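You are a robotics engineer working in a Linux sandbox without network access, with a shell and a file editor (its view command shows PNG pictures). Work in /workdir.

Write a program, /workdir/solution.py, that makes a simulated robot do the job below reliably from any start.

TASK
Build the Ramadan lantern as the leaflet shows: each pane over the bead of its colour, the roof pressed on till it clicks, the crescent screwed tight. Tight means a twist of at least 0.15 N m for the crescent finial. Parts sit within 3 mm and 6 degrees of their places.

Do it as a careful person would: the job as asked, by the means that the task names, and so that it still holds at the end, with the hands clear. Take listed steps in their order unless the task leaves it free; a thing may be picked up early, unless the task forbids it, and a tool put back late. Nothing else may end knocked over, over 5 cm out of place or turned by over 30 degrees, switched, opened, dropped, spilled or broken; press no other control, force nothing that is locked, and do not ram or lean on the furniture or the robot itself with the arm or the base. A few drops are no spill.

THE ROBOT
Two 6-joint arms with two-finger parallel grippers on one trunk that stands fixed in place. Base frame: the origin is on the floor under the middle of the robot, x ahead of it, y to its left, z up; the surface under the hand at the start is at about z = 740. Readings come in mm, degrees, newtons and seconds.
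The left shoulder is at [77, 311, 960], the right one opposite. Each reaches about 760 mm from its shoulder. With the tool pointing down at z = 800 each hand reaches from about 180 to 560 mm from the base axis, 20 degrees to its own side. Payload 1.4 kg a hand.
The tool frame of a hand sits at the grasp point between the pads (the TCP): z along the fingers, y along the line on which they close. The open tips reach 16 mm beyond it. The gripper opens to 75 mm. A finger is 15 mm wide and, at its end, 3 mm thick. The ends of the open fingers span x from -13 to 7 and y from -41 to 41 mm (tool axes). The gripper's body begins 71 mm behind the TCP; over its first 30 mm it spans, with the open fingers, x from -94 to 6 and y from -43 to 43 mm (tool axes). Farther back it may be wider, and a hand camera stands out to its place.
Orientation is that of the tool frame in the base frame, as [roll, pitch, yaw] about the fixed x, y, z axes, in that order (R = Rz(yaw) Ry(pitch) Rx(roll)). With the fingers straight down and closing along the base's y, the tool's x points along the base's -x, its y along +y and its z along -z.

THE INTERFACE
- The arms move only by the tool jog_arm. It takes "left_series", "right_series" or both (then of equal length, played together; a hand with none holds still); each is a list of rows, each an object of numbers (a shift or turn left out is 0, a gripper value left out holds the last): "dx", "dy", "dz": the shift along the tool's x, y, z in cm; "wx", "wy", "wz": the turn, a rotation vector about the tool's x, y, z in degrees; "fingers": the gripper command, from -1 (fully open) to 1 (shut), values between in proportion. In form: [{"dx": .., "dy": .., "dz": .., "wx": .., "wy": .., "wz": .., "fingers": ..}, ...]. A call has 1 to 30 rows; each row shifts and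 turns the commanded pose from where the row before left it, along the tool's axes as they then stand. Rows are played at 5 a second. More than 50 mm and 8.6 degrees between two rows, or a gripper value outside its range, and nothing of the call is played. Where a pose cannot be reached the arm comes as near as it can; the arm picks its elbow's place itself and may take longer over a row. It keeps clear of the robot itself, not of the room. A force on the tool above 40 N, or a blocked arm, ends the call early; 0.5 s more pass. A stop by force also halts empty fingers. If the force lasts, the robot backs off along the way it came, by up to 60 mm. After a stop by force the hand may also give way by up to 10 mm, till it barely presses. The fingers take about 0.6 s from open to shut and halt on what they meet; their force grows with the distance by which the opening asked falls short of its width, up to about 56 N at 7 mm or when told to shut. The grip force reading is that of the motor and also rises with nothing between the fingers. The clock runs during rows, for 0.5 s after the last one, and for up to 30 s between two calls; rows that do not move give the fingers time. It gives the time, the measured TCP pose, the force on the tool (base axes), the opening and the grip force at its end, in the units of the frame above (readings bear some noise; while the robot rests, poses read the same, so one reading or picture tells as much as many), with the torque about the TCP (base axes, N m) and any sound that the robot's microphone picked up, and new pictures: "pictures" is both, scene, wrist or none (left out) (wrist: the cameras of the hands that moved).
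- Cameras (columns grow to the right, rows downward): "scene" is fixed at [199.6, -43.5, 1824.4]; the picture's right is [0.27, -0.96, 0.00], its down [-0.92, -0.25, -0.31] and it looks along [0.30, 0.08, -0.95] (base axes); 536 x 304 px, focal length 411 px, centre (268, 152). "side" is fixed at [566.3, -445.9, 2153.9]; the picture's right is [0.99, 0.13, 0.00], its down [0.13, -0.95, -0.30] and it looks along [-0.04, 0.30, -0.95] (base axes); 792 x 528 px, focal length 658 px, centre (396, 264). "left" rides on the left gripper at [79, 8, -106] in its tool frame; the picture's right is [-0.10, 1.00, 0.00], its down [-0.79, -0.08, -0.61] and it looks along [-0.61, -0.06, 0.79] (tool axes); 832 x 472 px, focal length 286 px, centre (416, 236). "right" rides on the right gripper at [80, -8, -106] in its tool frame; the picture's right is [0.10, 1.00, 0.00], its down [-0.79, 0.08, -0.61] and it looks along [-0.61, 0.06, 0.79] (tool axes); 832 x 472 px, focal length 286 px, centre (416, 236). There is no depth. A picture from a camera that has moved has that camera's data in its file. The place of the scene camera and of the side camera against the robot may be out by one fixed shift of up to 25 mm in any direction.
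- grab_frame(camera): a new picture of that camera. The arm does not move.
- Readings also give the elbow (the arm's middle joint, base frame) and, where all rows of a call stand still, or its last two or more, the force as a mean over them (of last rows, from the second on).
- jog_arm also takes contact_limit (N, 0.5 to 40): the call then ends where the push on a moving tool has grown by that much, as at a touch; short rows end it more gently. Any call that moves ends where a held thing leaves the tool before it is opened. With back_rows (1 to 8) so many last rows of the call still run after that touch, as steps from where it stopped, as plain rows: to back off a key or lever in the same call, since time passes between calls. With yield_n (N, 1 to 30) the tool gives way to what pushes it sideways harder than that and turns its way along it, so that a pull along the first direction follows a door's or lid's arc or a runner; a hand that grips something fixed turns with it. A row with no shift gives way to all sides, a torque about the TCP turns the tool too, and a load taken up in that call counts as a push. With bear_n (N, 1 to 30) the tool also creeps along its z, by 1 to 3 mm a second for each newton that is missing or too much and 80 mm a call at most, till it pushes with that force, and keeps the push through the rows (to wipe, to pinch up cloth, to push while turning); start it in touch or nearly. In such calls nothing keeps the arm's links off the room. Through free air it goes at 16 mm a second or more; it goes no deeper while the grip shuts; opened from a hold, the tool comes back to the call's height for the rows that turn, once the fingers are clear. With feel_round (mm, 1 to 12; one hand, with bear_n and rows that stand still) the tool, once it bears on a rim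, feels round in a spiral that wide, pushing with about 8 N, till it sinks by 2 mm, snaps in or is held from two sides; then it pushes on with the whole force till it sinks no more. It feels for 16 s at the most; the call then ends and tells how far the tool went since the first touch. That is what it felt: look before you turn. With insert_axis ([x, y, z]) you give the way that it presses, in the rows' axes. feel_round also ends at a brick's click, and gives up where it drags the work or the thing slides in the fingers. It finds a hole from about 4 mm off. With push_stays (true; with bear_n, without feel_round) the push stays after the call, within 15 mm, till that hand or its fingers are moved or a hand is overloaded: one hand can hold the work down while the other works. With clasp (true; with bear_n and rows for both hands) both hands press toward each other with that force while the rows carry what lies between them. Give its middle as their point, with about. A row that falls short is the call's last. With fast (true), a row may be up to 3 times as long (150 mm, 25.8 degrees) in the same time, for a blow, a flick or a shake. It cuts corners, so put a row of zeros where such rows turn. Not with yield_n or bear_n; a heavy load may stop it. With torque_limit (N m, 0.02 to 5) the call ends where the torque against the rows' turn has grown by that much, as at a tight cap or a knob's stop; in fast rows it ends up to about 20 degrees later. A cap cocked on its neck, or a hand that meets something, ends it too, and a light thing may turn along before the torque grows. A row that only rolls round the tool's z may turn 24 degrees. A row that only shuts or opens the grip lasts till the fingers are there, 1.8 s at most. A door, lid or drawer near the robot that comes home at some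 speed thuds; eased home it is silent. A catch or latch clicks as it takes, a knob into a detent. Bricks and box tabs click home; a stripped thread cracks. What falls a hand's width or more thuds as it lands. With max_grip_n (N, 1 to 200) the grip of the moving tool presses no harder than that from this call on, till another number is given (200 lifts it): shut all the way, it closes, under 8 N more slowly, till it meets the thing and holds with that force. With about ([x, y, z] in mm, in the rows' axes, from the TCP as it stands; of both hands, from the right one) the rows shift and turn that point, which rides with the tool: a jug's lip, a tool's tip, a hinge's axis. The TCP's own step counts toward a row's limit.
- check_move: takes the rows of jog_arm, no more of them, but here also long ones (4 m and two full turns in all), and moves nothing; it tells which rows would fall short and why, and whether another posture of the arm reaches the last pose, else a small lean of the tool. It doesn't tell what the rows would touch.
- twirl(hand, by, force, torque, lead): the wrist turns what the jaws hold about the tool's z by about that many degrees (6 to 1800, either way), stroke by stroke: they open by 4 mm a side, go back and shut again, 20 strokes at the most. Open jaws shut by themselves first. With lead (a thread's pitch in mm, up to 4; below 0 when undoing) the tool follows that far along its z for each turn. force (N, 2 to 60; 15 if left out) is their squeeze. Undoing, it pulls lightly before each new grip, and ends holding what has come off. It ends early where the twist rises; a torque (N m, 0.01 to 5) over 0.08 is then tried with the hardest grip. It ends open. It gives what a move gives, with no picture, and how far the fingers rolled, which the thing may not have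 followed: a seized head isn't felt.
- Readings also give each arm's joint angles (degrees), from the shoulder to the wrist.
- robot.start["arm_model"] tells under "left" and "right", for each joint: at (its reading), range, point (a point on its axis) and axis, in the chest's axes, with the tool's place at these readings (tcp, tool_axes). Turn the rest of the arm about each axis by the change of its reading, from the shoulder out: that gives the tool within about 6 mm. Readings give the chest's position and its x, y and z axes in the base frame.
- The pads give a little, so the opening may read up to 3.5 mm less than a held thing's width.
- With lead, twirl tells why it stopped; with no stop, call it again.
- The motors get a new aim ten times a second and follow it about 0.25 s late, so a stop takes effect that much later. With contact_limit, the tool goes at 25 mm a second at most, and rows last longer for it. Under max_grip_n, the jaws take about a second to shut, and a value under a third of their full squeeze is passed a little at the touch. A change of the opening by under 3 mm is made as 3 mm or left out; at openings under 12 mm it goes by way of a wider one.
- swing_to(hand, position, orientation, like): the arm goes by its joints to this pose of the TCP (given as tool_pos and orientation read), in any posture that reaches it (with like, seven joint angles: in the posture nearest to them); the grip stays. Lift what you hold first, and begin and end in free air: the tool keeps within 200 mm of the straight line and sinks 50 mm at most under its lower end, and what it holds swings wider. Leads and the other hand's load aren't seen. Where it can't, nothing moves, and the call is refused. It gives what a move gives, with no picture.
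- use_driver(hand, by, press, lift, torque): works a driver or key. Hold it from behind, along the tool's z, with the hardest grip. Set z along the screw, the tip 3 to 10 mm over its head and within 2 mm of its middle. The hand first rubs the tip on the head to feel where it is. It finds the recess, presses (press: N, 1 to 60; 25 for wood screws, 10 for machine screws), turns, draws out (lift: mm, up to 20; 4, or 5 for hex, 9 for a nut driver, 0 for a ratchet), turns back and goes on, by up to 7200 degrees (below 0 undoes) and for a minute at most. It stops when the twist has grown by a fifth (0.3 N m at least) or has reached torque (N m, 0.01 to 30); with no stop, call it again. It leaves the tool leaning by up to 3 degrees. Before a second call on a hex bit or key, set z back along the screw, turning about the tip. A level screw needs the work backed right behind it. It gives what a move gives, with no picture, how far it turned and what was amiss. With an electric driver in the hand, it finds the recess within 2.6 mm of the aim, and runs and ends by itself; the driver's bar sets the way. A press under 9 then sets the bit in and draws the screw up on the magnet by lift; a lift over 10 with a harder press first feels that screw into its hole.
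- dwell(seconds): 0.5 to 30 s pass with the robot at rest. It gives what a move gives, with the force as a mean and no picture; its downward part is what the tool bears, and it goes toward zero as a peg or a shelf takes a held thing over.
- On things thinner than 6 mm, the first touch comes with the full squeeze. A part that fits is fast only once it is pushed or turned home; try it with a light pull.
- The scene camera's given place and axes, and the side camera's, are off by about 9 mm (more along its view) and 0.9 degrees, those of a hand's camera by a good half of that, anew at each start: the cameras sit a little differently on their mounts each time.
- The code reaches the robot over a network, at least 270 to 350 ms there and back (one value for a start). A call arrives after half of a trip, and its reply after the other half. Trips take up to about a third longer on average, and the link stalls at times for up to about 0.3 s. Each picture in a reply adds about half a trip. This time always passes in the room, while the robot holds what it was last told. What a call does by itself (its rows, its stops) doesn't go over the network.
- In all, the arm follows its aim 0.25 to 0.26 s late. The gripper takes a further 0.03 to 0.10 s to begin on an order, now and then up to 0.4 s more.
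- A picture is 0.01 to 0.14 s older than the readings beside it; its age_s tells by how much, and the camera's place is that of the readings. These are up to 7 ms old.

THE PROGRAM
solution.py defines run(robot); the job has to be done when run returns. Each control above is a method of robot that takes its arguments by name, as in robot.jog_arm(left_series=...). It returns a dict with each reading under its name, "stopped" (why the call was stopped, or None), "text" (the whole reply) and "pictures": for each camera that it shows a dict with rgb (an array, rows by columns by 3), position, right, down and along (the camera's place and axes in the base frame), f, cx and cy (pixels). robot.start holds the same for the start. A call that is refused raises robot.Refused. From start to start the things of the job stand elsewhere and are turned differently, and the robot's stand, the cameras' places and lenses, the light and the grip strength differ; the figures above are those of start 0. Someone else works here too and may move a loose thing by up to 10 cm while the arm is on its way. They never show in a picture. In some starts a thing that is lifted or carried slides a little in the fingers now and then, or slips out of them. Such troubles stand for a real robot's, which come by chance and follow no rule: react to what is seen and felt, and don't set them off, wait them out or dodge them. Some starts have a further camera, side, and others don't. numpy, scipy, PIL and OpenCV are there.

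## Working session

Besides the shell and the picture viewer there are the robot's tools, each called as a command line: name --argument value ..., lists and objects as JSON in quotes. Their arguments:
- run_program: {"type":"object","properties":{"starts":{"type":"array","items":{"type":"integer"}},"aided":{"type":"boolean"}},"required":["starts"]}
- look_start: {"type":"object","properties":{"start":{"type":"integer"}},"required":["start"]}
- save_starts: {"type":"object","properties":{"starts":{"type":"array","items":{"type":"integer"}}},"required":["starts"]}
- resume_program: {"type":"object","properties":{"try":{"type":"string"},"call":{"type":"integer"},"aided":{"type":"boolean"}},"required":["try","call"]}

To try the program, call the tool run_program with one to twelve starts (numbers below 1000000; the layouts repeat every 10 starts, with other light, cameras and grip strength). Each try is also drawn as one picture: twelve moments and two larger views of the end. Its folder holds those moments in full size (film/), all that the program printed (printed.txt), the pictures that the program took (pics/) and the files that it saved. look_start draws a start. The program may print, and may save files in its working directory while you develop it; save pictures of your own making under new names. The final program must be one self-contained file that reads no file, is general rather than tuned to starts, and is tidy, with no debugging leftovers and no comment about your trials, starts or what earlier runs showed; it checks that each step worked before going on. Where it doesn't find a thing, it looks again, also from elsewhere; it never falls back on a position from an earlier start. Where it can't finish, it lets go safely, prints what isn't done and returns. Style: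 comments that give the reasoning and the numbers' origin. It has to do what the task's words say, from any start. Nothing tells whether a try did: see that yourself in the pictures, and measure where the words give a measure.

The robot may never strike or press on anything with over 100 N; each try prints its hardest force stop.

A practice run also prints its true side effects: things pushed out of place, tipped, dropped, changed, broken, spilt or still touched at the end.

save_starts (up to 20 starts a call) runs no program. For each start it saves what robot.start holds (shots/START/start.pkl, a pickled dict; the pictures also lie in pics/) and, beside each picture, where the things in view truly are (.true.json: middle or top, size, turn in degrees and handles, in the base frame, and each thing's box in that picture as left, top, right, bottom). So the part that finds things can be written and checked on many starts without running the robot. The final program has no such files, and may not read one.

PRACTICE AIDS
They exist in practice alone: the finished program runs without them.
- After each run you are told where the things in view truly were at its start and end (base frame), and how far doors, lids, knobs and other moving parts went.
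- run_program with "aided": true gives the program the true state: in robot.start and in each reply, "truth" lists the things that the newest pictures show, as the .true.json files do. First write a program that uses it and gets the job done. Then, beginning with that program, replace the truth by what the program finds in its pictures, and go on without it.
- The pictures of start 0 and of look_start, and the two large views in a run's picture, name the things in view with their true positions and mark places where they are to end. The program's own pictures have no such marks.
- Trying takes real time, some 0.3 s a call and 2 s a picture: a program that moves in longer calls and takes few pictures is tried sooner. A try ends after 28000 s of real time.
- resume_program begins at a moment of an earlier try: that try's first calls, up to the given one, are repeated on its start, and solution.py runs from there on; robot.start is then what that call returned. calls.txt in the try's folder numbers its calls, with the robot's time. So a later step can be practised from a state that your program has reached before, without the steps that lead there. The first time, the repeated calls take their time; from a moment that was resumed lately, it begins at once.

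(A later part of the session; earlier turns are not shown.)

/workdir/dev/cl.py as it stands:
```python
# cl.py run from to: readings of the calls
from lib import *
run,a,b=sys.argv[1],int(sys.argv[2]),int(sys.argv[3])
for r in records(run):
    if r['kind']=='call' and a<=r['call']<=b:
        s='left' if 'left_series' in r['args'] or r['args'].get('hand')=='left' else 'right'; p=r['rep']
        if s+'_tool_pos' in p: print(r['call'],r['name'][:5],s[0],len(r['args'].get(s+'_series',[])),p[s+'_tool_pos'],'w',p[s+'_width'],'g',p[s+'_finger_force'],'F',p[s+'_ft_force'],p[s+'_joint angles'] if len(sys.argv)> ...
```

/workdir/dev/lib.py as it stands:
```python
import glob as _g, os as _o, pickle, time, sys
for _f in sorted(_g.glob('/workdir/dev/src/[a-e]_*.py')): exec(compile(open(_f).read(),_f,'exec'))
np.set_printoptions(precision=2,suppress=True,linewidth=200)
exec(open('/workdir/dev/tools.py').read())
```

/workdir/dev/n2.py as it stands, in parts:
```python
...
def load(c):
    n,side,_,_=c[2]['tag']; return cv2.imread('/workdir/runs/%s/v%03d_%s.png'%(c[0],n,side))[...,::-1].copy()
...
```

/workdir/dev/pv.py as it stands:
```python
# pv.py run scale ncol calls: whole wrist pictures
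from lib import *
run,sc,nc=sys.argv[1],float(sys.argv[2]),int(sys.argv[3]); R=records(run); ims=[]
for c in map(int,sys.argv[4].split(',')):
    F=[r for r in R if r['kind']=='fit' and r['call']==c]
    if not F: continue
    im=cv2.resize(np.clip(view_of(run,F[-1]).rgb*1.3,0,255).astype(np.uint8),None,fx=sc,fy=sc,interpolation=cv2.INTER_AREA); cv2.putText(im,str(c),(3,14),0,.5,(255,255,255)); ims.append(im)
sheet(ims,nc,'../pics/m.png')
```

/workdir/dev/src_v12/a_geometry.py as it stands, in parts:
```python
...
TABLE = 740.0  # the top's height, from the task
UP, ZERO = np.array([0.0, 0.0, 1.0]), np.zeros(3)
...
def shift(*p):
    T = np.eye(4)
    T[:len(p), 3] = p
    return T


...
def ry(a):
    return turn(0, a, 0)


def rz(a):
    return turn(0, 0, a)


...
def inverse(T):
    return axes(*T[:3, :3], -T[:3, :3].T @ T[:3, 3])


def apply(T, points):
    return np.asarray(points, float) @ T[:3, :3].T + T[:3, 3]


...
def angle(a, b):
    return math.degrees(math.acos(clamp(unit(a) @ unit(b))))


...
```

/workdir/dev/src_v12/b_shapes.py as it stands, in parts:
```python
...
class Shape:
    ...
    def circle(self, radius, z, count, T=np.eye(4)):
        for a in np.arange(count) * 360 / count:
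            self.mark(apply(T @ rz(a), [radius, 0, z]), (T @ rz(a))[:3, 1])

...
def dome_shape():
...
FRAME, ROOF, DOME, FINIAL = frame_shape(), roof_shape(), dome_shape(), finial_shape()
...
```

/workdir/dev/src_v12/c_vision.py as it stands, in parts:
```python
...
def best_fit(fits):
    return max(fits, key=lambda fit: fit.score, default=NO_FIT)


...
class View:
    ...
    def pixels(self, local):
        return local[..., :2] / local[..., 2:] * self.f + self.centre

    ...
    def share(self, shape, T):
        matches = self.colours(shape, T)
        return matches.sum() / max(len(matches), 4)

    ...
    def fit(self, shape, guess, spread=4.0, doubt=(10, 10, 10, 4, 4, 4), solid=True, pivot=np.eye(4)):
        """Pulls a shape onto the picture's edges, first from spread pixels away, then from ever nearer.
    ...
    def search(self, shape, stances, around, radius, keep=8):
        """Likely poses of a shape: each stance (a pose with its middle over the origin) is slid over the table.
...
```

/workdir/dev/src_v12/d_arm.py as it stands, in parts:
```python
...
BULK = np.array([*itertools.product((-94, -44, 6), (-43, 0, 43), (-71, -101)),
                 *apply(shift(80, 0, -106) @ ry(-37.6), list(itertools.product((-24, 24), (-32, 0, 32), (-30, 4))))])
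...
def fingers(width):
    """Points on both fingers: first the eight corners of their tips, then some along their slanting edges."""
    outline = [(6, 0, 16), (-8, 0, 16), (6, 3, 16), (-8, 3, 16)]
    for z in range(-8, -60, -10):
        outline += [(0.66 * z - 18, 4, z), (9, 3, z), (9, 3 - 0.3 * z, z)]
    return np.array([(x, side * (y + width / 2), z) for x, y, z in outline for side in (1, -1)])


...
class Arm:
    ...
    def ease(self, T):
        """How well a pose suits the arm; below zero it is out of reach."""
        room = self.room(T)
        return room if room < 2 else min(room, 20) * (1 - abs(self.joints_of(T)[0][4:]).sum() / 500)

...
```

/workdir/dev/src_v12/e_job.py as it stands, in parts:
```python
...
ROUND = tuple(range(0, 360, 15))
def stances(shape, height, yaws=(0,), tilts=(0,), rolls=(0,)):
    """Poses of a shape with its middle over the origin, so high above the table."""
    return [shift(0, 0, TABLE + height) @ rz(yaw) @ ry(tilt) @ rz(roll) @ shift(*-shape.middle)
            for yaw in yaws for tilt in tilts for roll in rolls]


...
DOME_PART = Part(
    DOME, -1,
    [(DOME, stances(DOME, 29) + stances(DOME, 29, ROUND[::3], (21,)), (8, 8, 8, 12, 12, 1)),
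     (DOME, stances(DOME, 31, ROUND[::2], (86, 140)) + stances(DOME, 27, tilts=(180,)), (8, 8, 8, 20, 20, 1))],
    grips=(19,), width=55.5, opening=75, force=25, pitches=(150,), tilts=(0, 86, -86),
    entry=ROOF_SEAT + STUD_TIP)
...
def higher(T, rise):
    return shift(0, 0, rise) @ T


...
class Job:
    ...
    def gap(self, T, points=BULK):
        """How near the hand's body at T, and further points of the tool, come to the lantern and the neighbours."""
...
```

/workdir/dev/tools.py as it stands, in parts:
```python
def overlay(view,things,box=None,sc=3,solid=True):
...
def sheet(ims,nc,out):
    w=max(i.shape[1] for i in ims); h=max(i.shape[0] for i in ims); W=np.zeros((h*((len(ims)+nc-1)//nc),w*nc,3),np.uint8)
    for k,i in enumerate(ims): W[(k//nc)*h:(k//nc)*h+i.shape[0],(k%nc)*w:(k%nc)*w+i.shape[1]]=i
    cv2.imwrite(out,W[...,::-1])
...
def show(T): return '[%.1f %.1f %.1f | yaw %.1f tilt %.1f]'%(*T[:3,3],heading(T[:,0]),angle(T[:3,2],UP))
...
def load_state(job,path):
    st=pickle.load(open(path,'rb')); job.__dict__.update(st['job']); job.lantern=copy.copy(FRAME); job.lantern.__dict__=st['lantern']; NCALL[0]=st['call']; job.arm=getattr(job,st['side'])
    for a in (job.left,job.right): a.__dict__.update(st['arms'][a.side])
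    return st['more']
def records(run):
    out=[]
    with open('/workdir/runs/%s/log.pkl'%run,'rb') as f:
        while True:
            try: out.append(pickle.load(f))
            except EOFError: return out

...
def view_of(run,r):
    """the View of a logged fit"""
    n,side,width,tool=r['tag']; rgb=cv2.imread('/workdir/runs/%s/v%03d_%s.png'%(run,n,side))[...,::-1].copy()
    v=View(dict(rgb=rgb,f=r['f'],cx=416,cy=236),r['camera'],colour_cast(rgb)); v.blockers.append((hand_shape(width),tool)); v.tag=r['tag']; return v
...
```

View /workdir/pics/m.png

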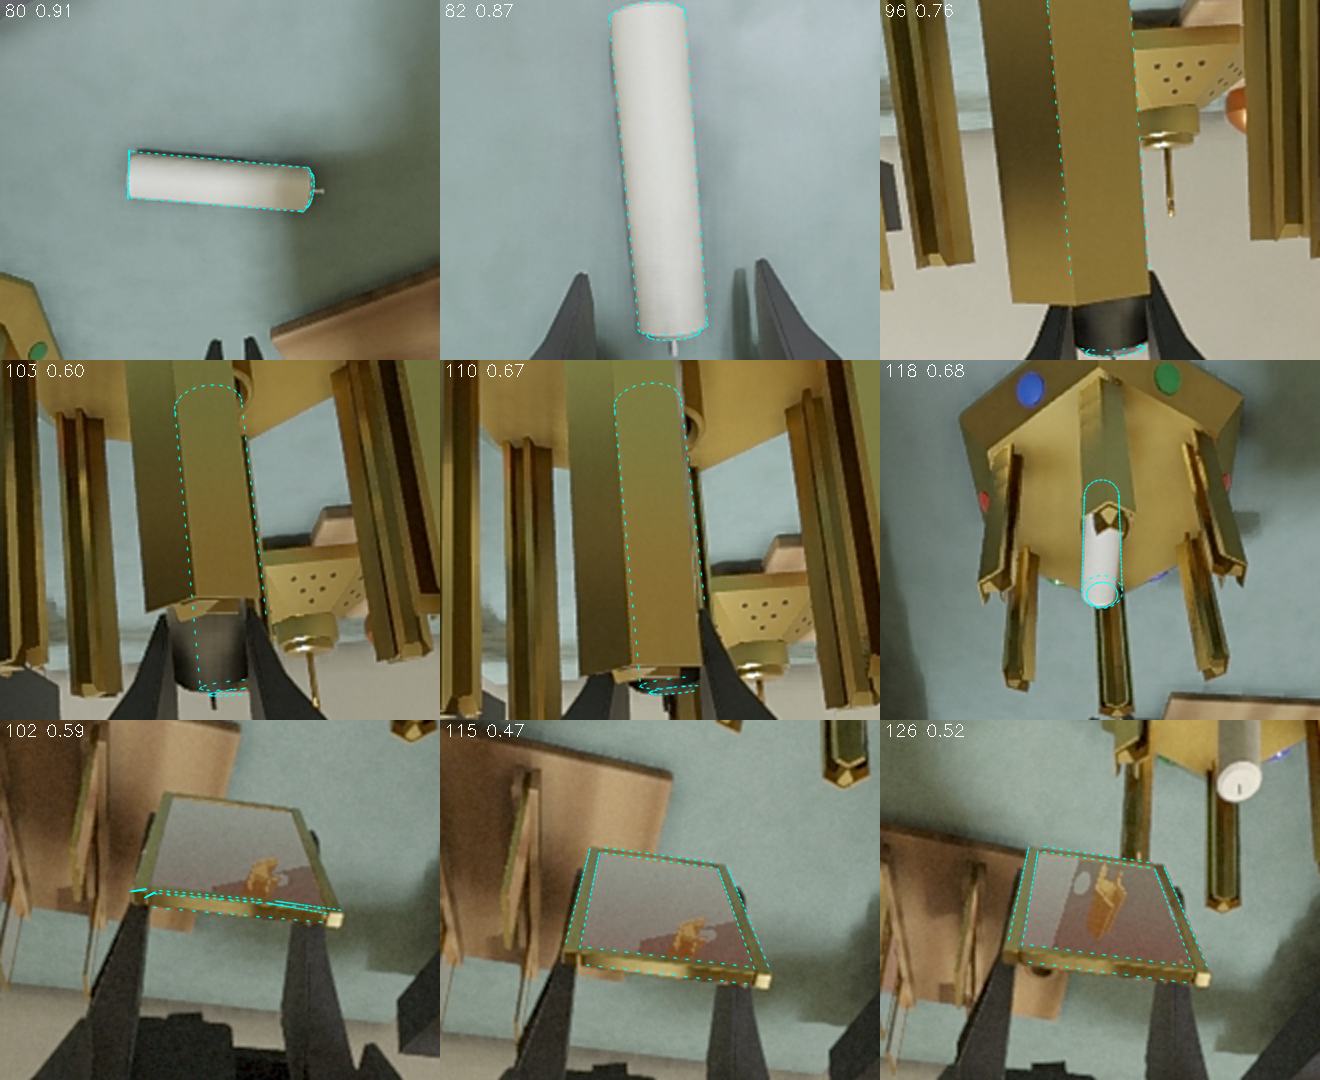

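```bash
cd /workdir/dev; python cl.py 044_start4024 103 114 | cut -c1-200; python pv.py 044_start4024 0.8 2 116,117,118,$(grep -m1 -A12 "===== red" /workdir/runs/044_start4024/out.txt | grep -m1 held | cut -d' ' -f1 | tr -d '#'); echo ---4022;  awk '/===== dome/{p=1} p' /workdir/runs/044_start4022/out.txt | grep -v "errors\|follow\|held\|enter\|aside\|lantern " | cut -c1-130
```

```text
103 jog_a l 4 [304.1, 29.2, 874.5] w 19.0 g 22.0 F [2.7, -1.3, -0.9] 
104 jog_a l 2 [303.8, 26.7, 874.0] w 19.0 g 21.5 F [-1.8, 1.1, 0.5] 
105 jog_a l 2 [305.1, 25.8, 873.3] w 19.0 g 21.6 F [-1.9, 1.4, -0.4] 
106 jog_a l 2 [305.5, 25.6, 871.3] w 19.0 g 21.6 F [-0.6, 1.2, -0.4] 
107 jog_a l 2 [304.8, 25.7, 867.5] w 19.0 g 21.6 F [-1.2, 0.5, -1.1] 
108 jog_a l 2 [305.5, 25.1, 864.3] w 19.0 g 21.8 F [-0.7, 1.7, 0.5] 
109 jog_a l 2 [307.6, 24.9, 861.7] w 19.0 g 21.8 F [-2.5, 0.9, 0.2] 
111 jog_a l 4 [305.7, 28.7, 852.0] w 19.0 g 21.6 F [2.3, -2.2, -1.3] 
112 jog_a l 2 [306.6, 27.3, 848.0] w 19.0 g 21.9 F [-2.8, 1.5, 0.1] 
113 jog_a l 1 [307.8, 25.7, 850.1] w 43.9 g 0.0 F [-2.3, 1.0, 0.6] 
114 jog_a l 4 [307.5, 25.6, 880.7] w 43.9 g 0.0 F [-0.4, 0.1, -0.9] 
---4022
#329 ===== dome
#330 spot dome 0.91 73 [433.2 -416.9 744.7 | yaw -179.6 tilt 18.5]
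#331 spot dome 0.94 78 [432.5 -416.7 744.3 | yaw -135.1 tilt 19.0]
#331 plan 67.42 150.0 [-0.2  -1.04 20.84] [-34.37  -0.75   8.15  -2.78 -22.33  42.7 ]
#332 spot dome 0.91 97 [431.4 -414.5 746.3 | yaw -135.1 tilt 18.7]
#332 plan 67.03 150.0 [-0.23 -1.02 20.81] [ 3.81 -1.51 -2.82  1.29 -0.52  1.63]
#333 spot dome 0.91 97 [431.3 -412.5 746.7 | yaw -135.1 tilt 18.5]
#333 plan 67.22 150.0 [-0.21 -1.   20.78] [ 2.    0.57 -0.93 -0.16  0.31 -1.14]
#341 short 1.28 False
#342 grip 54.8 [0.55 0.18 3.27]
#349 spot dome 0.86 105 [492.1 -533.1 772.3 | yaw -58.6 tilt 129.9]
#350 spot dome 0.69 70 [493.4 -522.4 744.7 | yaw 180.0 tilt 18.7]
#350 neighbours []
#350 rack 0.0 0 
#350 plan 66.53 160.0 [ 0.11 -0.24 19.73] [-39.6   -4.39   9.14  -1.71 -20.99  39.72]
#351 spot dome 0.73 77 [492.2 -525.9 751.3 | yaw -179.1 tilt 32.0]
#351 plan 60.97 150.0 [ 0.94  1.76 22.46] [   5.49   -3.01   -4.2   -29.46  -10.81 -123.99]
#353 spot dome 0.74 96 [497.5 -518.7 765.9 | yaw -178.6 tilt 87.5]
#353 plan 49.12 130.0 [ 0.  0. 19.] [ 0.94  4.35 -3.12  7.56  3.05 69.68]
#354 spot dome 0.55 74 [496.7 -515.5 746.1 | yaw -134.9 tilt 24.5]
dome: it is no longer where it was; trying again
#357 spot dome 0.77 101 [496.7 -535.2 760.0 | yaw -65.5 tilt 106.6]
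#358 spot dome 0.84 105 [493.6 -530.2 767.3 | yaw -68.0 tilt 125.1]
#358 neighbours []
#358 rack 0.0 0 
#358 plan -21.46 85.0 [ 0.  0. 19.] [-36.16  -0.17   8.46  17.06 -16.1   42.43]
#359 spot dome 0.88 98 [489.6 -528.9 775.8 | yaw -92.3 tilt 126.8]
#359 plan -21.6 90.0 [ 0.  0. 19.] [ 2.79 -5.24 -1.67  0.69 -6.69  0.06]
#360 spot dome 0.99 96 [489.5 -527.9 776.1 | yaw -92.8 tilt 125.5]
#360 plan -20.99 90.0 [ 0.  0. 19.] [ 0.8  -0.1  -0.59 -0.65  0.97 -1.16]
#365 short 0.5 False
#366 grip 53.9 [ 0.41 -0.32  0.32]
#367 turn -52.13 0
#381 spot dome 0.59 74 [337.3 -329.3 749.0 | yaw -1.4 tilt 20.0]
#382 spot dome 0.68 62 [345.6 -340.4 743.1 | yaw 134.9 tilt 23.8]
#382 neighbours []
#382 rack 0.43 91 [646.2 351.5 726.3 | yaw 99.4 tilt 1.5]
#382 plan 57.73 145.0 [-0.86  1.2  21.1 ] [-26.48  -2.2    6.11 -15.48 -30.51 -90.98]
#384 spot dome 0.76 94 [329.4 -319.7 764.6 | yaw -58.0 tilt 88.6]
#384 plan 60.39 120.0 [ 0.  0. 19.] [ -3.5    0.54   1.63  -9.86  49.71 152.65]
#386 spot dome 0.7 77 [320.0 -330.0 736.9 | yaw -44.9 tilt 18.8]
#386 plan 66.48 150.0 [ 0.  0. 19.] [  7.97 -11.94   4.36  -1.78 -34.53 -55.05]
#387 spot dome 0.62 100 [331.3 -349.6 763.4 | yaw 92.1 tilt 79.7]
#387 plan 59.81 130.0 [ 0.  0. 19.] [  -2.82    3.65    1.29   21.6    38.57 -105.46]
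#388 spot dome 0.75 88 [330.9 -347.6 777.8 | yaw -92.0 tilt 124.9]
#388 plan -14.6 85.0 [ 0.  0. 19.] [ 0.82  1.44  0.46  2.17  0.26 -4.25]
#389 spot dome 0.63 99 [328.1 -319.1 762.2 | yaw -89.8 tilt 81.6]
#389 plan 60.8 130.0 [ 0.  0. 19.] [   4.5     0.42    2.57   86.5     0.06 -145.89]
#391 spot dome 0.7 100 [330.5 -346.7 759.9 | yaw 115.0 tilt 75.7]
#397 short -0.26 False
#398 grip 55.4 [ 6.87 -1.96  4.64]
#399 turn -54.06 0
#414 spot dome 0.73 70 [328.3 -261.6 745.5 | yaw -135.0 tilt 21.6]
#415 spot dome 0.84 70 [333.8 -262.8 737.3 | yaw 135.1 tilt 22.9]
#415 neighbours []
#415 rack 0.82 86 [512.0 332.0 729.7 | yaw -83.3 tilt 0.1]
#415 plan 58.47 150.0 [-0.56  0.35 20.14] [-43.53   4.38   9.58 -11.87 -21.07 -99.23]
#416 spot dome 0.72 69 [341.8 -246.7 747.7 | yaw -90.0 tilt 20.9]
#416 plan 64.46 150.0 [ 0.  0. 19.] [ -1.61 -14.65   6.02  33.36   7.76 150.96]
#418 spot dome 0.63 86 [363.4 -244.5 766.0 | yaw -119.9 tilt 82.1]
#418 plan 53.18 130.0 [ 0.  0. 19.] [-13.29   3.24   4.43   1.61  30.93  74.89]
#419 spot dome 0.78 71 [359.4 -253.6 747.1 | yaw -135.1 tilt 24.2]
#419 plan 62.72 150.0 [ 0.  0. 19.] [  1.42  -0.95   0.89 -10.15 -37.09 -39.26]
#420 spot dome 0.77 75 [362.8 -264.9 751.0 | yaw 134.8 tilt 25.5]
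#420 plan 62.28 150.0 [ 0.  0. 19.] [ -0.6    0.22   0.2   38.     0.92 169.76]
#422 spot dome 0.6 99 [365.2 -245.2 764.6 | yaw 58.3 tilt 97.3]
#422 plan 48.39 100.0 [-4.33  2.49 19.88] [   5.      0.82   -1.27   12.9   -39.04 -121.71]
#424 spot dome 0.71 74 [347.4 -252.9 749.0 | yaw -45.0 tilt 26.6]
#431 short 8.83 False
#432 grip 54.2 [-0.75  1.08 10.44]
#433 turn 10.1 0
#434 DROP dome 2 [347.4 -199.5 1026.2 | yaw 63.0 tilt 144.6]
#435 TEXT heard: thud
dome: dropped on purpose; trying again
#438 spot dome 0.82 103 [494.3 -460.3 768.2 | yaw 91.4 tilt 81.9]
#439 spot dome 0.9 70 [504.9 -453.2 747.0 | yaw 179.8 tilt 17.9]
#439 neighbours []
#439 rack 0.0 0 
#439 plan 66.29 160.0 [ 0.  0. 19.] [-33.68 -11.72   7.62  -4.25 -23.61 -41.51]
#441 spot dome 0.78 74 [505.8 -442.7 748.8 | yaw -135.0 tilt 17.0]
#441 plan 65.38 155.0 [ 0.06 -0.13 19.3 ] [-2.95  3.9   0.89  0.5  -1.29 48.07]
#442 spot dome 0.76 88 [481.7 -446.8 766.4 | yaw 0.0 tilt 86.4]
#442 plan 54.21 95.0 [ 0.  0. 19.] [  0.25  -2.6   -1.    24.91  34.13 -22.43]
#443 spot dome 0.79 70 [501.2 -453.2 755.6 | yaw 135.1 tilt 23.2]
#443 plan 63.81 160.0 [ 0.27  0.28 20.07] [  3.24   0.41  -0.02   4.52 -34.18  -3.17]
#444 spot dome 0.74 74 [499.9 -452.8 754.2 | yaw 135.2 tilt 24.7]
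#444 plan 63.95 160.0 [ 0.41  0.85 21.59] [  2.96  -0.51  -1.65  -5.15  -1.4  -16.73]
#445 spot dome 0.74 96 [497.4 -454.2 753.2 | yaw 89.9 tilt 25.0]
#445 plan 66.54 150.0 [-0.49  1.34 21.47] [ 0.42 -0.69  0.13 -1.85  1.73 -4.3 ]
#446 spot dome 0.75 95 [499.8 -451.1 753.2 | yaw 90.2 tilt 23.5]
#453 short 10.97 False
#454 grip 56.0 [ 4.57  6.55 10.63]
#455 turn 19.6 0
#467 sunk [ 0.34 -2.46 10.49]
#478 sunk [ 0.49 -0.92 11.04]
#490 sunk [ 0.13 -0.06 10.09]
#497 sunk [ 1.22  0.5  10.77]
#507 sunk [ 0.74 -0.69 10.39]
dome: a pose is out of reach; trying again
#509 turn -1.11 0
#520 spot dome 0.76 70 [321.9 -235.7 745.9 | yaw -180.0 tilt 22.0]
#521 spot dome 0.82 70 [327.1 -235.6 740.5 | yaw -179.7 tilt 26.6]
#521 neighbours []
#521 rack 0.79 74 [515.0 331.6 729.7 | yaw -84.3 tilt 0.1]
#521 plan 55.48 155.0 [ 0.  0. 19.] [ -43.02   -2.08    9.28   -4.94  -13.36 -111.21]
#522 spot dome 0.72 92 [299.6 -227.1 765.6 | yaw -30.1 tilt 85.3]
#522 plan 61.53 125.0 [ 0.  0. 19.] [  0.96   4.39  -1.57 -39.36  34.44 156.87]
#524 spot dome 0.76 70 [307.6 -239.4 750.8 | yaw 90.1 tilt 25.9]
#524 plan 65.39 150.0 [ 0.  0. 19.] [  8.29   0.92   4.91  28.37 -39.53 -86.76]
#525 spot dome 0.79 99 [312.7 -216.5 764.6 | yaw -90.1 tilt 85.6]
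#525 plan 58.99 125.0 [ 0.  0. 19.] [  2.78  -5.64   0.92 -35.62  29.28 148.05]
#527 spot dome 0.7 78 [314.5 -228.3 737.6 | yaw -135.1 tilt 18.6]
#527 plan 54.87 150.0 [-0.46 -0.81 20.61] [  4.43  -2.95   2.62 -17.98 -52.26 -16.58]
#528 spot dome 0.66 79 [316.7 -238.6 749.1 | yaw -137.0 tilt 17.0]
#528 plan 59.73 150.0 [ 0.  0. 19.] [ -6.37   1.18   3.38  65.35  -8.08 158.18]
#530 spot dome 0.74 76 [309.7 -230.1 746.8 | yaw -0.1 tilt 5.3]
#537 short 0.01 False
#538 grip 55.4 [-4.23 -0.61  1.72]
#539 turn 16.51 0
#550 sunk [-0.35  1.13 10.45]
#561 sunk [-0.02  0.2  10.89]
#570 sunk [-0.29  1.68 10.43]
#582 sunk [-0.11  0.5  10.46]
#590 sunk [ 0.24  0.29 12.61]
#599 sunk [ 0.98  0.6  11.06]
#607 sunk [-0.29  0.61 11.68]
#614 sunk [-0.98  0.46 12.58]
#623 sunk [ 0.12  0.3  12.33]
dome: it would not go in; trying again
#627 turn 15.14 0
#647 sunk [-0.32  2.15 12.14]
#659 sunk [ 0.02  0.27 12.13]
#671 sunk [-0.08  0.73 12.06]
#683 sunk [ 0.23 -2.25 13.58]
#693 sunk [ 0.04  1.55 11.62]
#704 sunk [-0.13  0.63 12.37]
dome: it would not go in; trying again
#707 turn 15.68 0
dome: it would not go in; trying again
#745 turn 14.86 0
#756 spot dome 0.82 70 [324.4 -230.9 741.4 | yaw 135.2 tilt 20.7]
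#757 spot dome 0.97 70 [325.8 -229.6 739.5 | yaw 134.6 tilt 25.4]
#757 neighbours []
#757 rack 0.77 75 [512.5 332.6 730.7 | yaw -83.9 tilt 0.2]
#757 plan 56.22 145.0 [-0.84  0.44 20.35] [-38.21   0.11   8.53 -12.54 -25.17 -96.69]
#758 spot dome 0.76 100 [326.1 -202.0 771.6 | yaw 121.5 tilt 124.9]
#758 plan -16.89 80.0 [ 0.  0. 19.] [  -3.    -18.91    9.02    4.86  -28.68 -168.9 ]
#760 spot dome 0.68 60 [357.8 -223.1 745.6 | yaw 90.0 tilt 18.6]
#760 plan 65.58 150.0 [ 0.  0. 19.] [  -9.27   25.5    -4.55   16.87  -38.75 -122.86]
#761 spot dome 0.6 76 [367.9 -214.2 747.8 | yaw 179.9 tilt 24.2]
#761 plan 57.16 160.0 [-0.32  0.99 21.87] [ -1.72  -3.19   1.25  -6.79 -21.46 -54.61]
#762 spot dome 0.66 85 [365.0 -205.9 771.9 | yaw 59.9 tilt 125.5]
#762 plan -22.77 70.0 [-6.22  3.67 16.37] [   3.79    0.09   -1.44   -0.92  -41.73 -129.43]
#764 spot dome 0.74 72 [351.6 -211.9 752.7 | yaw -45.0 tilt 25.2]
#764 plan 65.92 150.0 [ 0.  0. 19.] [   3.75   -3.76    3.1   -23.88  -27.52 -103.23]
#765 spot dome 0.62 75 [369.3 -216.8 740.4 | yaw 135.5 tilt 19.3]
#772 short -0.54 False
#773 grip 9.6 [-3.53 -1.09 11.93]
dome: the fingers missed it; trying again
#777 spot dome 0.76 93 [362.6 -182.2 748.5 | yaw 90.4 tilt 24.2]
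#779 spot dome 0.8 72 [360.1 -174.8 744.5 | yaw -0.0 tilt 5.6]
#779 neighbours [('dome', '[346.3 -179.8 759.0 | yaw -134.6 tilt 21.7]')]
#779 rack 0.82 139 [515.6 337.3 732.3 | yaw -84.3 tilt 0.7]
#782 spot dome 0.73 105 [347.3 -173.9 762.8 | yaw -60.2 tilt 85.4]
#783 spot dome 0.79 70 [355.7 -194.6 752.4 | yaw 89.8 tilt 28.5]
#783 neighbours []
#783 rack 0.0 0 
#783 plan 64.25 155.0 [-0.28  1.62 22.52] [-109.59    0.56   50.86   -6.11  -17.3   -72.53]
#785 spot dome 0.71 95 [355.6 -185.5 752.5 | yaw -0.1 tilt 4.5]
#785 plan 65.06 150.0 [ 0.  0. 19.] [-4.38  0.27  1.9  -6.08  6.45 40.25]
#787 spot dome 0.77 96 [359.7 -180.7 756.0 | yaw -135.0 tilt 25.7]
#787 plan 58.61 120.0 [ 0.  0. 19.] [-0.5  -4.28  0.64 46.64 -6.63 89.94]
#790 spot dome 0.63 96 [348.0 -190.5 752.7 | yaw -0.1 tilt 5.6]
#790 plan 65.38 150.0 [ 0.  0. 19.] [ -3.71   2.31   2.88 -42.57   6.7  -86.52]
#793 spot dome 0.71 75 [355.1 -193.5 755.6 | yaw 89.7 tilt 27.7]
#793 plan 61.85 150.0 [-0.29  1.82 22.2 ] [ -2.24   6.75   0.45   1.51 -14.09 -43.03]
#794 spot dome 0.63 99 [362.6 -180.3 747.4 | yaw -90.1 tilt 24.2]
#794 plan 58.63 130.0 [ 0.  0. 19.] [-7.67 -3.95  6.87 -8.38  3.04 65.98]
#796 spot dome 0.67 98 [352.2 -181.0 754.1 | yaw -44.8 tilt 25.5]
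#810 short 4.46 True
#811 grip 53.9 [ 4.56 -5.58 -5.71]
#812 turn 15.92 0
#838 sunk [ 0.12  0.93 -9.1 ]
#843 down 17.34 [ 2.88  4.07 17.34  2.8  -1.29 -0.34]
dome: it stuck on its way down; trying again
#846 turn 12.01 0
#857 sunk [ 1.11 -0.44  7.08]
#870 sunk [-0.03  0.55 11.02]
#877 down 5.42 [19.59  6.52  5.4   0.99 -3.49  1.85]
dome: it stuck on its way down; trying again
#880 LOST dome it could not be put in its place
Stopped, as it could not be put in its place. Not done: dome, finial, screwing.Traceback (most recent call last):
  File "/workdir/dev/pv.py", line 4, in <module>
    for c in map(int,sys.argv[4].split(',')):
             ~~~^^^^^^^^^^^^^^^^^^^^^^^^^^^^
ValueError: invalid literal for int() with base 10: ''
```

```bash
cd /workdir/dev; tail -8 /workdir/runs/044_start4022/out.txt | cut -c1-250; ./lg.sh 044_start4022 342 348; echo; awk '/===== dome/{p=1} p' /workdir/runs/044_start4020/out.txt | grep -v "errors\|follow\|held\|enter\|lantern \|rack" | cut -c1-130 | tail -42; sed -n '/^def dome_shape/,/^def /p' src/b_shapes.py; sed -n '/    def search/,$p' src/c_vision.py; cat > s3.py <<'EOF'
from lib import *
ims=[]
for run,ns in (('044_start4022',(349,350,351,353,360,381,382,388,415,416,439,441,446,521,757,758)),):
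    R=[r for r in records(run) if r['kind']=='fit' and r['tag']]
    for n in ns:
        g=[r for r in R if r['tag'][0]==n and r['name']=='dome']
        r=max(g,key=lambda r:r['score']*min(1,r['count']/70)); v=view_of(run,r); sh=DOME
        c=v.pixels(apply(inverse(v.camera)@r['pose'],sh.middle)).astype(int); x0=int(np.clip(c[0]-80,0,672)); y0=int(np.clip(c[1]-70,0,332))
        im=overlay(v,[(sh,r['pose'])],(x0,y0,x0+160,y0+140),2); cv2.putText(im,'%d %.2f t%d'%(n,r['score'],angle(r['pose'][:3,2],UP)),(4,16),0,.55,(255,255,255),1); ims.append(im)
sheet(ims,4,'/workdir/pics/m.png')
EOF
python s3.py
```

```text
#871 follow 0.95 255 [310.2 -0.2 741.7 | yaw -22.0 tilt 0.1]
#871 enter 11.33 [ 0.76  1.39 67.33  1.27  1.42  0.04]
#877 down 5.42 [19.59  6.52  5.4   0.99 -3.49  1.85]
dome: it stuck on its way down; trying again
#880 LOST dome it could not be put in its place
#881 held 0.4 75 True [-1.    0.08  0.33  0.24 -3.2  -0.81]
Stopped, as it could not be put in its place. Not done: dome, finial, screwing.
#883 held 0.4 77 True [-1.    0.08  0.33  0.24 -3.2  -0.81]
#342 grip 54.8 [0.55 0.18 3.27]
#343 STOP stopped in row 6 (right hand): the held thing left the tool; the commanded pose is now the measured one
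dome: stopped in row 6 (right hand): the held thing left the tool; the commanded pose is now the measured one; trying again

#750 plan 69.77 150.0 [ 0.  0. 19.] [-17.72   0.5    4.22  -0.59 -17.5   -2.72]
#752 spot dome 0.94 95 [561.2 -402.9 749.3 | yaw -179.9 tilt 1.2]
#752 plan 69.03 150.0 [ 0.  0. 19.] [ 1.53  2.9  -0.97 -2.46  2.48 -4.25]
#753 spot dome 0.95 97 [560.9 -402.2 749.3 | yaw -179.9 tilt 1.5]
#753 plan 69.48 150.0 [ 0.  0. 19.] [-0.14  1.44  0.06  1.07  0.33  1.57]
#760 short -1.03 True
#761 grip 56.4 [-2.6  -0.19  0.2 ]
#762 turn 19.94 0
#763 DROP dome 2 [419.1 -153.9 1007.1 | yaw 174.5 tilt 153.8]
#764 TEXT heard: thud
dome: dropped on purpose; trying again
#767 spot dome 0.58 78 [416.9 -21.3 740.2 | yaw -135.1 tilt 19.8]
#769 spot dome 0.89 70 [416.1 -19.4 745.3 | yaw -179.8 tilt 20.2]
#769 neighbours []
#769 plan 49.62 140.0 [-0.2   0.09 19.27] [-80.83   2.07  19.8  -18.99  28.35  57.43]
#771 spot dome 0.73 98 [399.8 -10.6 763.5 | yaw -64.0 tilt 77.5]
#771 plan 51.23 125.0 [ 0.  0. 19.] [ 1.53 -5.62 -0.81  2.07 -2.9  60.55]
#772 spot dome 0.76 80 [402.8 -13.7 778.9 | yaw 89.9 tilt 138.0]
#772 plan -28.96 65.0 [-4.48  1.41 16.81] [ 0.81  0.41  0.21 -4.92  1.92 -1.29]
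#773 spot dome 0.75 67 [398.5 -22.5 743.1 | yaw -45.0 tilt 22.2]
dome: it lies out of reach; trying again
#776 spot dome 0.86 78 [416.6 -23.2 747.1 | yaw -180.0 tilt 21.5]
#777 spot dome 0.89 70 [416.0 -19.1 744.9 | yaw -179.8 tilt 19.6]
#777 neighbours []
#780 spot dome 0.0 0 
#781 spot dome 0.0 73 [521.9 385.8 786.6 | yaw -118.7 tilt 130.5]
#782 spot dome 0.0 0 
#783 spot dome 0.7 76 [379.9 -32.7 766.8 | yaw 30.6 tilt 82.1]
#783 neighbours []
#786 spot dome 0.76 78 [417.2 -25.0 747.4 | yaw 180.0 tilt 20.7]
#787 spot dome 0.91 70 [418.3 -21.0 743.9 | yaw -179.9 tilt 20.6]
#790 spot dome 0.0 0 
#791 spot dome 0.0 0 
#792 spot dome 0.0 0 
#793 spot dome 0.13 101 [411.1 25.0 743.1 | yaw -44.4 tilt 29.0]
#794 spot dome 0.0 0 
#795 spot dome 0.0 0 
#796 spot dome 0.0 0 
#797 spot dome 0.0 0 
#798 spot dome 0.0 0 
#798 LOST dome it lies out of reach
Stopped, as it lies out of reach. Not done: dome, finial, screwing.
def dome_shape():
    s = Shape('dome', DOME_HEIGHT)
    s.turned([(23.8, 0), (26.9, 5), (27.7, 13), (28, 20.4), (24.2, 28), (17.6, 35), (8.8, DOME_HEIGHT)], 4)
    for radius, z, count in ((23.8, 0, 36), (28, 20.4, 40), (3.5, DOME_HEIGHT, 14)):
        s.circle(radius, z, count)
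    s.paint('copper', [(27.7, 0, 12), (24.2, 0, 28), (14, 0, 38)], 10)
    return s


def finial_shape():
    def search(self, shape, stances, around, radius, keep=8):
        """Likely poses of a shape: each stance (a pose with its middle over the origin) is slid over the table.

        Its outline is worked out once for each 60 mm square that has its colour, then only shifted in the picture.
        """
        back, found = inverse(self.camera), []
        slides = np.mgrid[-30:30:2.5, -30:30:2.5].reshape(2, -1).T
        squares = 60.0 * np.arange(-round(radius / 60), round(radius / 60) + 1)
        paint = np.pad(self.paints[int(shape.spots[0, 3]), 2:-2, 2:-2], 2)[::2, ::2]

        def gather(maps, layers, u, moves):
            at = np.rint(u / 2).astype(np.int32)
            column, row = (np.clip(at[:, k, None] + moves[:, k], 0, maps.shape[-1 - k] - 1) for k in (0, 1))
            return maps.ravel()[(layers * maps.shape[-2] + row) * maps.shape[-1] + column].sum(0)

        for x, y in (np.add(around, (x, y)) for x in squares for y in squares if math.hypot(x, y) < radius + 42):
            middle = apply(shift(x, y) @ stances[0], shape.middle)
            local = apply(back, middle + np.c_[slides, np.zeros(len(slides))])
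            if local[:, 2].min() < 40:
                continue
            moves = np.rint((self.pixels(local) - self.pixels(apply(back, middle))) / 2).astype(np.int32)
            free = None
            for stance in stances:
                seen = back @ shift(x, y) @ stance
                eye, spots = inverse(seen)[:3, 3], shape.spots[shape.spots[:, 3] == shape.spots[0, 3], :3]
                spots = spots[~shape.hides(eye, spots, -0.25)]
                painted = gather(paint, 0, self.pixels(apply(seen, spots)), moves) / max(len(spots), 4)
                if painted.max() < 0.35:
                    continue
                if free is None:
                    free = self.shows(apply(self.camera, local)) & (apply(self.camera, local)[:, 0] < FAR_EDGE)
                if not free.any():
                    break
                marks = shape.edges(eye)
                marks = marks[::1 + len(marks) // 200]
                marks = marks[~shape.hides(eye, marks[:, 0], -0.25)]
                u, normals = self.project(seen, marks)
                bins = np.rint(np.arctan2(normals[:, 1], normals[:, 0]) * 8 / math.pi).astype(np.int32)[:, None] % 16
                total = 0
                for tone in set(map(tuple, marks[:, 2])):
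                    some = (marks[:, 2] == tone).all(1)
                    total = total + gather(self.edge_map(tone), bins[some], u[some], moves)
                total = free * (total / max(len(marks), 30) + 0.1) * np.minimum(painted, 0.7)
                found.append((total.max(), shift(*slides[total.argmax()] + (x, y)) @ stance))
        return [T for _, T in sorted(found, key=lambda entry: -entry[0])[:keep]]
```

View /workdir/pics/m.png

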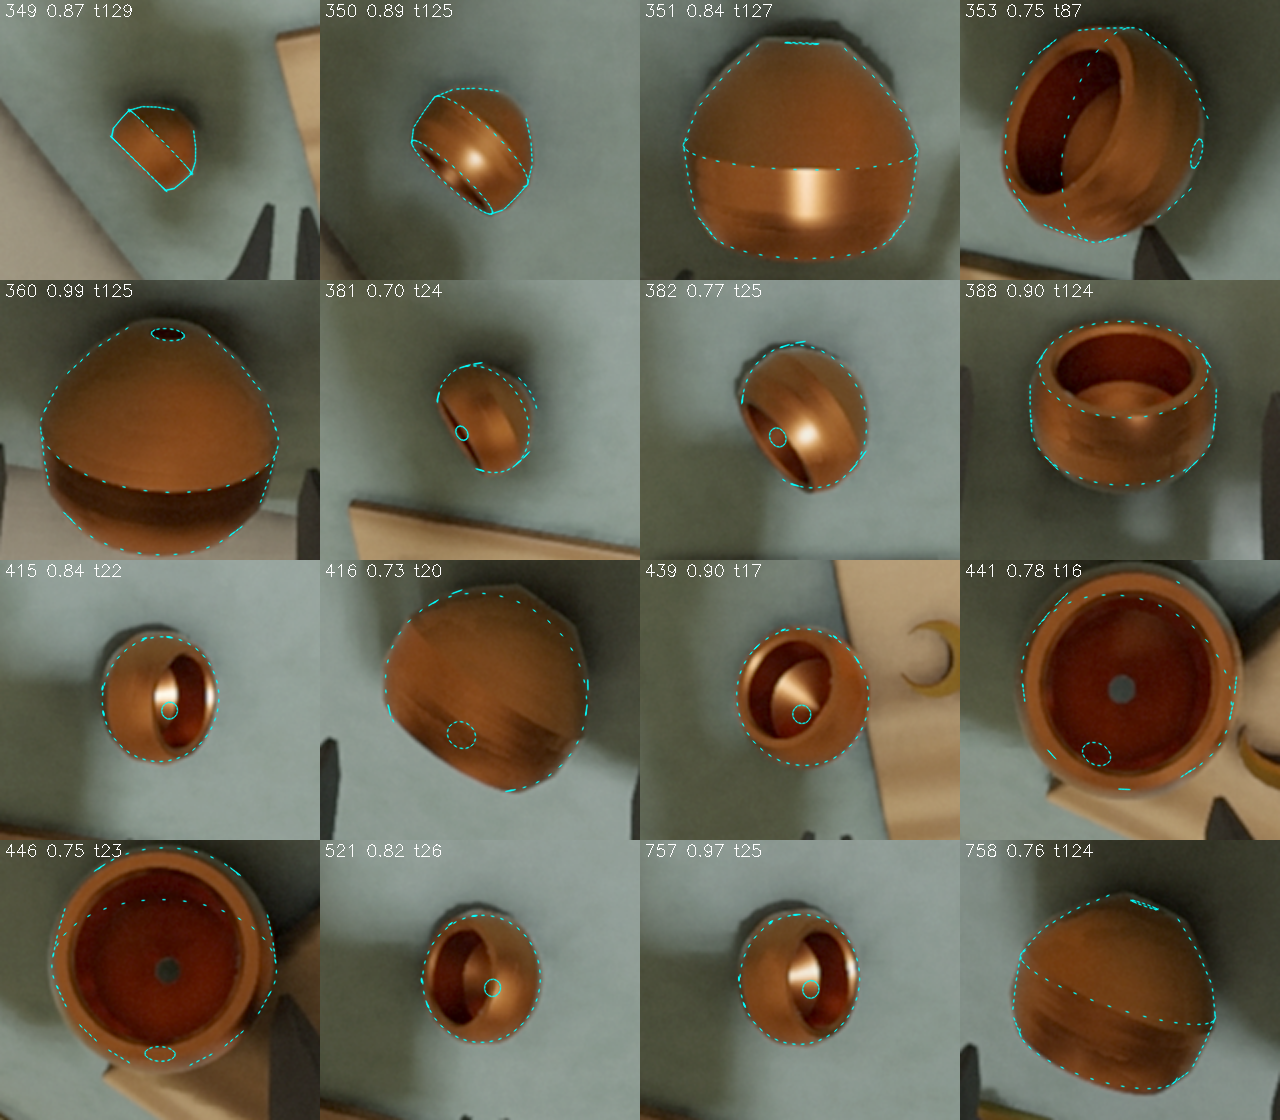

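```bash
cd /workdir/dev; sed -n 1,108p src/b_shapes.py; cat > s4.py <<'EOF'
from lib import *
import lib
lib.log=lambda *a: None
st=pickle.load(open('/workdir/shots/202/start.pkl','rb'))
class R: start=st; Refused=Exception
job=Job(R); more=load_state(job,'/workdir/runs/044_start4022/state_8.pkl'); part=DOME_PART; seat=more['seats'][-1]; print(more['part'],show(job.frame))
for arm in (job.left,job.right):
    job.arm=arm
    for pitch in (80,90,100,110,120,240,250,260,270,280):
        held=inverse(shift(0,0,19)@ry(pitch)); out=[]
        for a in ROUND:
            T=job.frame@seat@rz(a)@inverse(held); hand=np.r_[BULK,fingers(75)[8:],fingers(55.5)[8:]]
            out.append((min(arm.ease(higher(T,76)),arm.ease(T),arm.ease(higher(T,20))),a,arm.ease(higher(T,76)),arm.ease(T),*[job.gap(higher(T,r),hand) for r in (0,12,24)]))
        print(arm.side,pitch,np.array(max(out)),sum(o[0]>2 for o in out))
EOF
python s4.py
```

```text
# ---------------------------------------------------------------- shapes

GLASS = ('red', 'green', 'blue')  # in the leaflet's order
PAINTS = (*GLASS, 'brass', 'copper', 'wax')


class Shape:
    """A rigid thing: points along its edges, spots of known colour, and the convex solids that can hide them."""

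    def __init__(self, name, height, fading=0.2):
        self.name = name
        self.fading = fading  # the share of its edges that each pixel of blur wipes out
        self.middle = np.array([0, 0, height / 2])
        self.marks = np.zeros((0, 5, 3))
        self.limbs = np.zeros((0, 4))  # radius, height and slope of a turned surface
        self.spots = np.zeros((0, 4))  # a point on the surface and its place in PAINTS
        self.solids = []

    def mark(self, point, direction, facing=(ZERO, ZERO), tone=ZERO):
        """An edge point. It shows only from the side of both facing normals.

        tone, where it is known, is how the colour changes across the edge toward its right-hand side.
        """
        self.marks = np.r_[self.marks, [[point, unit(direction), tone, *facing]]]

    def line(self, a, b, count, T=np.eye(4)):
        a, b = apply(T, [a, b])
        for f in (np.arange(count) + 0.5) / count:
            self.mark(a + f * (b - a), b - a)

    def circle(self, radius, z, count, T=np.eye(4)):
        for a in np.arange(count) * 360 / count:
            self.mark(apply(T @ rz(a), [radius, 0, z]), (T @ rz(a))[:3, 1])

    def plate_edge(self, point, outward, half, tone=ZERO):
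        """A point on the outline of a plate in the x-z plane: its near corner, or the far one where the wall shows."""
        for face in (np.array([0, 1.0, 0]), np.array([0, -1.0, 0])):
            for wall in (1, -1):
                self.mark(point - wall * half * face, np.cross(outward, face), (face, wall * outward), tone)

    def paint(self, name, points, around=1):
        """Spots of one colour, repeated so many times round the axis."""
        for a in np.arange(around) * 360 / around:
            self.spots = np.r_[self.spots, np.c_[apply(rz(a), points), [PAINTS.index(name)] * len(points)]]

    def solid(self, corners, T=np.eye(4)):
        planes = ConvexHull(apply(T, corners)).equations
        self.solids.append(planes[np.unique(planes.round(3), axis=0, return_index=True)[1]])

    def box(self, xs, ys, zs):
        self.solid([(x, y, z) for x in xs for y in ys for z in zs])

    def turned(self, profile, count):
        """A convex body of revolution from (radius, height) pairs; its outline depends on the eye."""
        for a, b in zip(np.array(profile, float), np.array(profile[1:], float)):
            along = [[*(a + f * (b - a)), *unit(b - a)] for f in (np.arange(count) + 0.5) / count]
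            self.limbs = np.r_[self.limbs, along]
        self.solid([apply(rz(a), [r, 0, z]) for a in range(0, 360, 20) for r, z in profile])

    def joined(self, other, T, edges):
        """This shape with another one fixed to it at T; a turned surface has to stand on the axis."""
        s = copy.copy(self)
        s.solids = self.solids + [planes @ inverse(T) for planes in other.solids]
        s.spots = np.r_[self.spots, np.c_[apply(T, other.spots[:, :3]), other.spots[:, 3]]]
        if edges:
            marks = other.marks.copy()
            marks[:, 0], marks[:, [1, 3, 4]] = apply(T, marks[:, 0]), marks[:, [1, 3, 4]] @ T[:3, :3].T
            s.marks, s.limbs = np.r_[s.marks, marks], np.r_[s.limbs, other.limbs + [0, T[2, 3], 0, 0]]
        return s

    def points(self):
        """Points along all edges, and on the axis of the turned surfaces."""
        return np.r_[self.marks[:, 0], np.outer(self.limbs[:, 1], UP)]

    def gaps(self, points):
        """About how far each point lies outside the solids."""
        return np.min([(points @ planes[:, :3].T + planes[:, 3]).max(1) for planes in self.solids], axis=0)

    def edges(self, eye):
        """Point, direction and tone of each edge point that faces an eye given in the thing's own axes."""
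        facing = np.einsum('nkj,nj->nk', self.marks[:, 3:], eye - self.marks[:, 0]).min(1) >= 0
        found = [self.marks[facing, :3]]
        r, z, dr, dz = self.limbs.T
        grazing = (r + dr / dz * (eye[2] - z)) / max(norm(eye[:2]), 1e-6)
        r, z, dr, dz, grazing = (v[abs(grazing) < 1] for v in (r, z, dr, dz, grazing))
        for side in (1, -1):
            a = math.atan2(eye[1], eye[0]) + side * np.arccos(grazing)
            c, s = np.cos(a), np.sin(a)
            found.append(np.c_[r * c, r * s, z, dr * c, dr * s, dz, np.outer(z, ZERO)].reshape(-1, 3, 3))
        return np.concatenate(found)

    def hides(self, eye, points, grow):
        """Which points lie behind the solids, these being grown by so much."""
        hidden = np.zeros(len(points), bool)
        for planes in self.solids:
            rate = (points - eye) @ planes[:, :3].T + 1e-9
            cross = (grow - planes[:, :3] @ eye - planes[:, 3]) / rate
            enter = np.where(rate < 0, cross, 0).max(1)
            hidden |= enter < np.minimum(np.where(rate > 0, cross, 1).min(1), 1)
        return hidden


# All sizes below were measured on the parts. Each part's origin is the middle of its underside.
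# The six faces of the frame and of the roof look along y, turned by multiples of 60 degrees.
HEX = math.tan(math.pi / 6)  # half a side for each mm of apothem
FLOOR, POST_TOP, PANE_APOTHEM = 24.0, 128.0, 52.0
dome [313.4 8.0 740.0 | yaw -21.7 tilt 0.0]
left 80 [-29.48   0.    -1.43 -29.48   3.69   3.69   3.69] 0
left 90 [  6.35 285.    13.94   6.35  10.    16.7   19.9 ] 4
left 100 [ 16.29 285.    16.29  16.29  11.53  18.23  26.82] 9
left 110 [ 17.37 300.    17.37  17.37  13.28  19.98  29.39] 10
left 120 [ 19.8  330.    19.8   19.8   13.63  21.91  29.02] 8
left 240 [13.84 90.   13.84 13.84 14.03 14.84 21.54] 4
left 250 [12.09 90.   12.09 12.09 12.15 12.49 18.56] 3
left 260 [ 5.17 90.    5.17  5.17  7.77 10.71 16.16] 1
left 270 [-41.95 225.   -41.95 -32.95   2.96   2.96   2.96] 0
left 280 [-47.12 195.   -41.53 -47.12  -8.56 -10.65 -11.8 ] 0
right 80 [-25.73  45.     0.51 -25.73   8.08   8.58   7.78] 0
right 90 [  8.46 120.    16.51   8.46  10.    15.37  15.37] 8
right 100 [ 16.34 120.    16.34  16.34  11.53  18.23  28.74] 9
right 110 [ 17.4  105.    17.4   17.4   13.28  19.98  29.23] 10
right 120 [19.79 75.   19.79 19.79 13.95 21.91 29.21] 8
right 240 [ 13.79 315.    13.79  13.79  13.87  14.84  21.54] 4
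right 250 [ 13.39 315.    13.39  13.39  11.58  12.14  18.56] 3
right 260 [  6.59 315.     6.59   6.59  10.18  11.    15.74] 1
right 270 [-43.93 180.   -43.93 -35.21   0.56   0.56   0.49] 0
right 280 [-43.86 210.   -43.86 -43.86  -6.81  -4.18  -6.26] 0
```

```bash
cd /workdir/dev; cat > s5.py <<'EOF'
from lib import *
run='044_start4022'; R=[r for r in records(run) if r['kind']=='fit' and r['tag']]
for n in (388,441,446,353,757):
    g=[r for r in R if r['tag'][0]==n and r['name']=='dome']; r=max(g,key=lambda r:r['score']); v=view_of(run,r); m=apply(r['pose'],DOME.middle)
    out=[]
    for rad in (17.5,18,18.5,19,19.5,20,20.5):
        s=dome_shape(); s.circle(rad,0,30)
        P=v.search(s,stances(s,m[2]-TABLE,ROUND,(125.5,)),m[:2],0,6)+[shift(*m)@rz(a)@ry(125.5)@shift(*-s.middle) for a in ROUND]
        f=best_fit(v.fit(s,T,6,(8,8,8,10,10,1)) for T in P); out.append('%.2f'%f.score)
    print(n,out,show(f.pose),f.count,v.share(s,f.pose))
EOF
python s5.py
```

```text
388 ['0.81', '0.80', '0.80', '0.80', '0.80', '0.81', '0.81'] [331.0 -347.6 777.5 | yaw -75.0 tilt 124.8] 118 0.25
441 ['0.72', '0.83', '0.98', '0.91', '0.87', '0.97', '0.73'] [489.6 -447.6 772.0 | yaw -180.0 tilt 125.5] 98 0.8
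446 ['0.76', '0.85', '0.94', '0.88', '0.86', '0.94', '0.95'] [484.8 -450.2 777.4 | yaw -164.9 tilt 127.2] 87 0.5
353 ['0.84', '0.80', '0.78', '0.78', '0.82', '0.84', '0.85'] [487.5 -528.9 775.4 | yaw -60.1 tilt 126.0] 117 0.3333333333333333
757 ['0.79', '0.83', '0.87', '0.88', '0.86', '0.84', '0.79'] [306.0 -221.8 770.5 | yaw 120.0 tilt 124.7] 119 0.375
```

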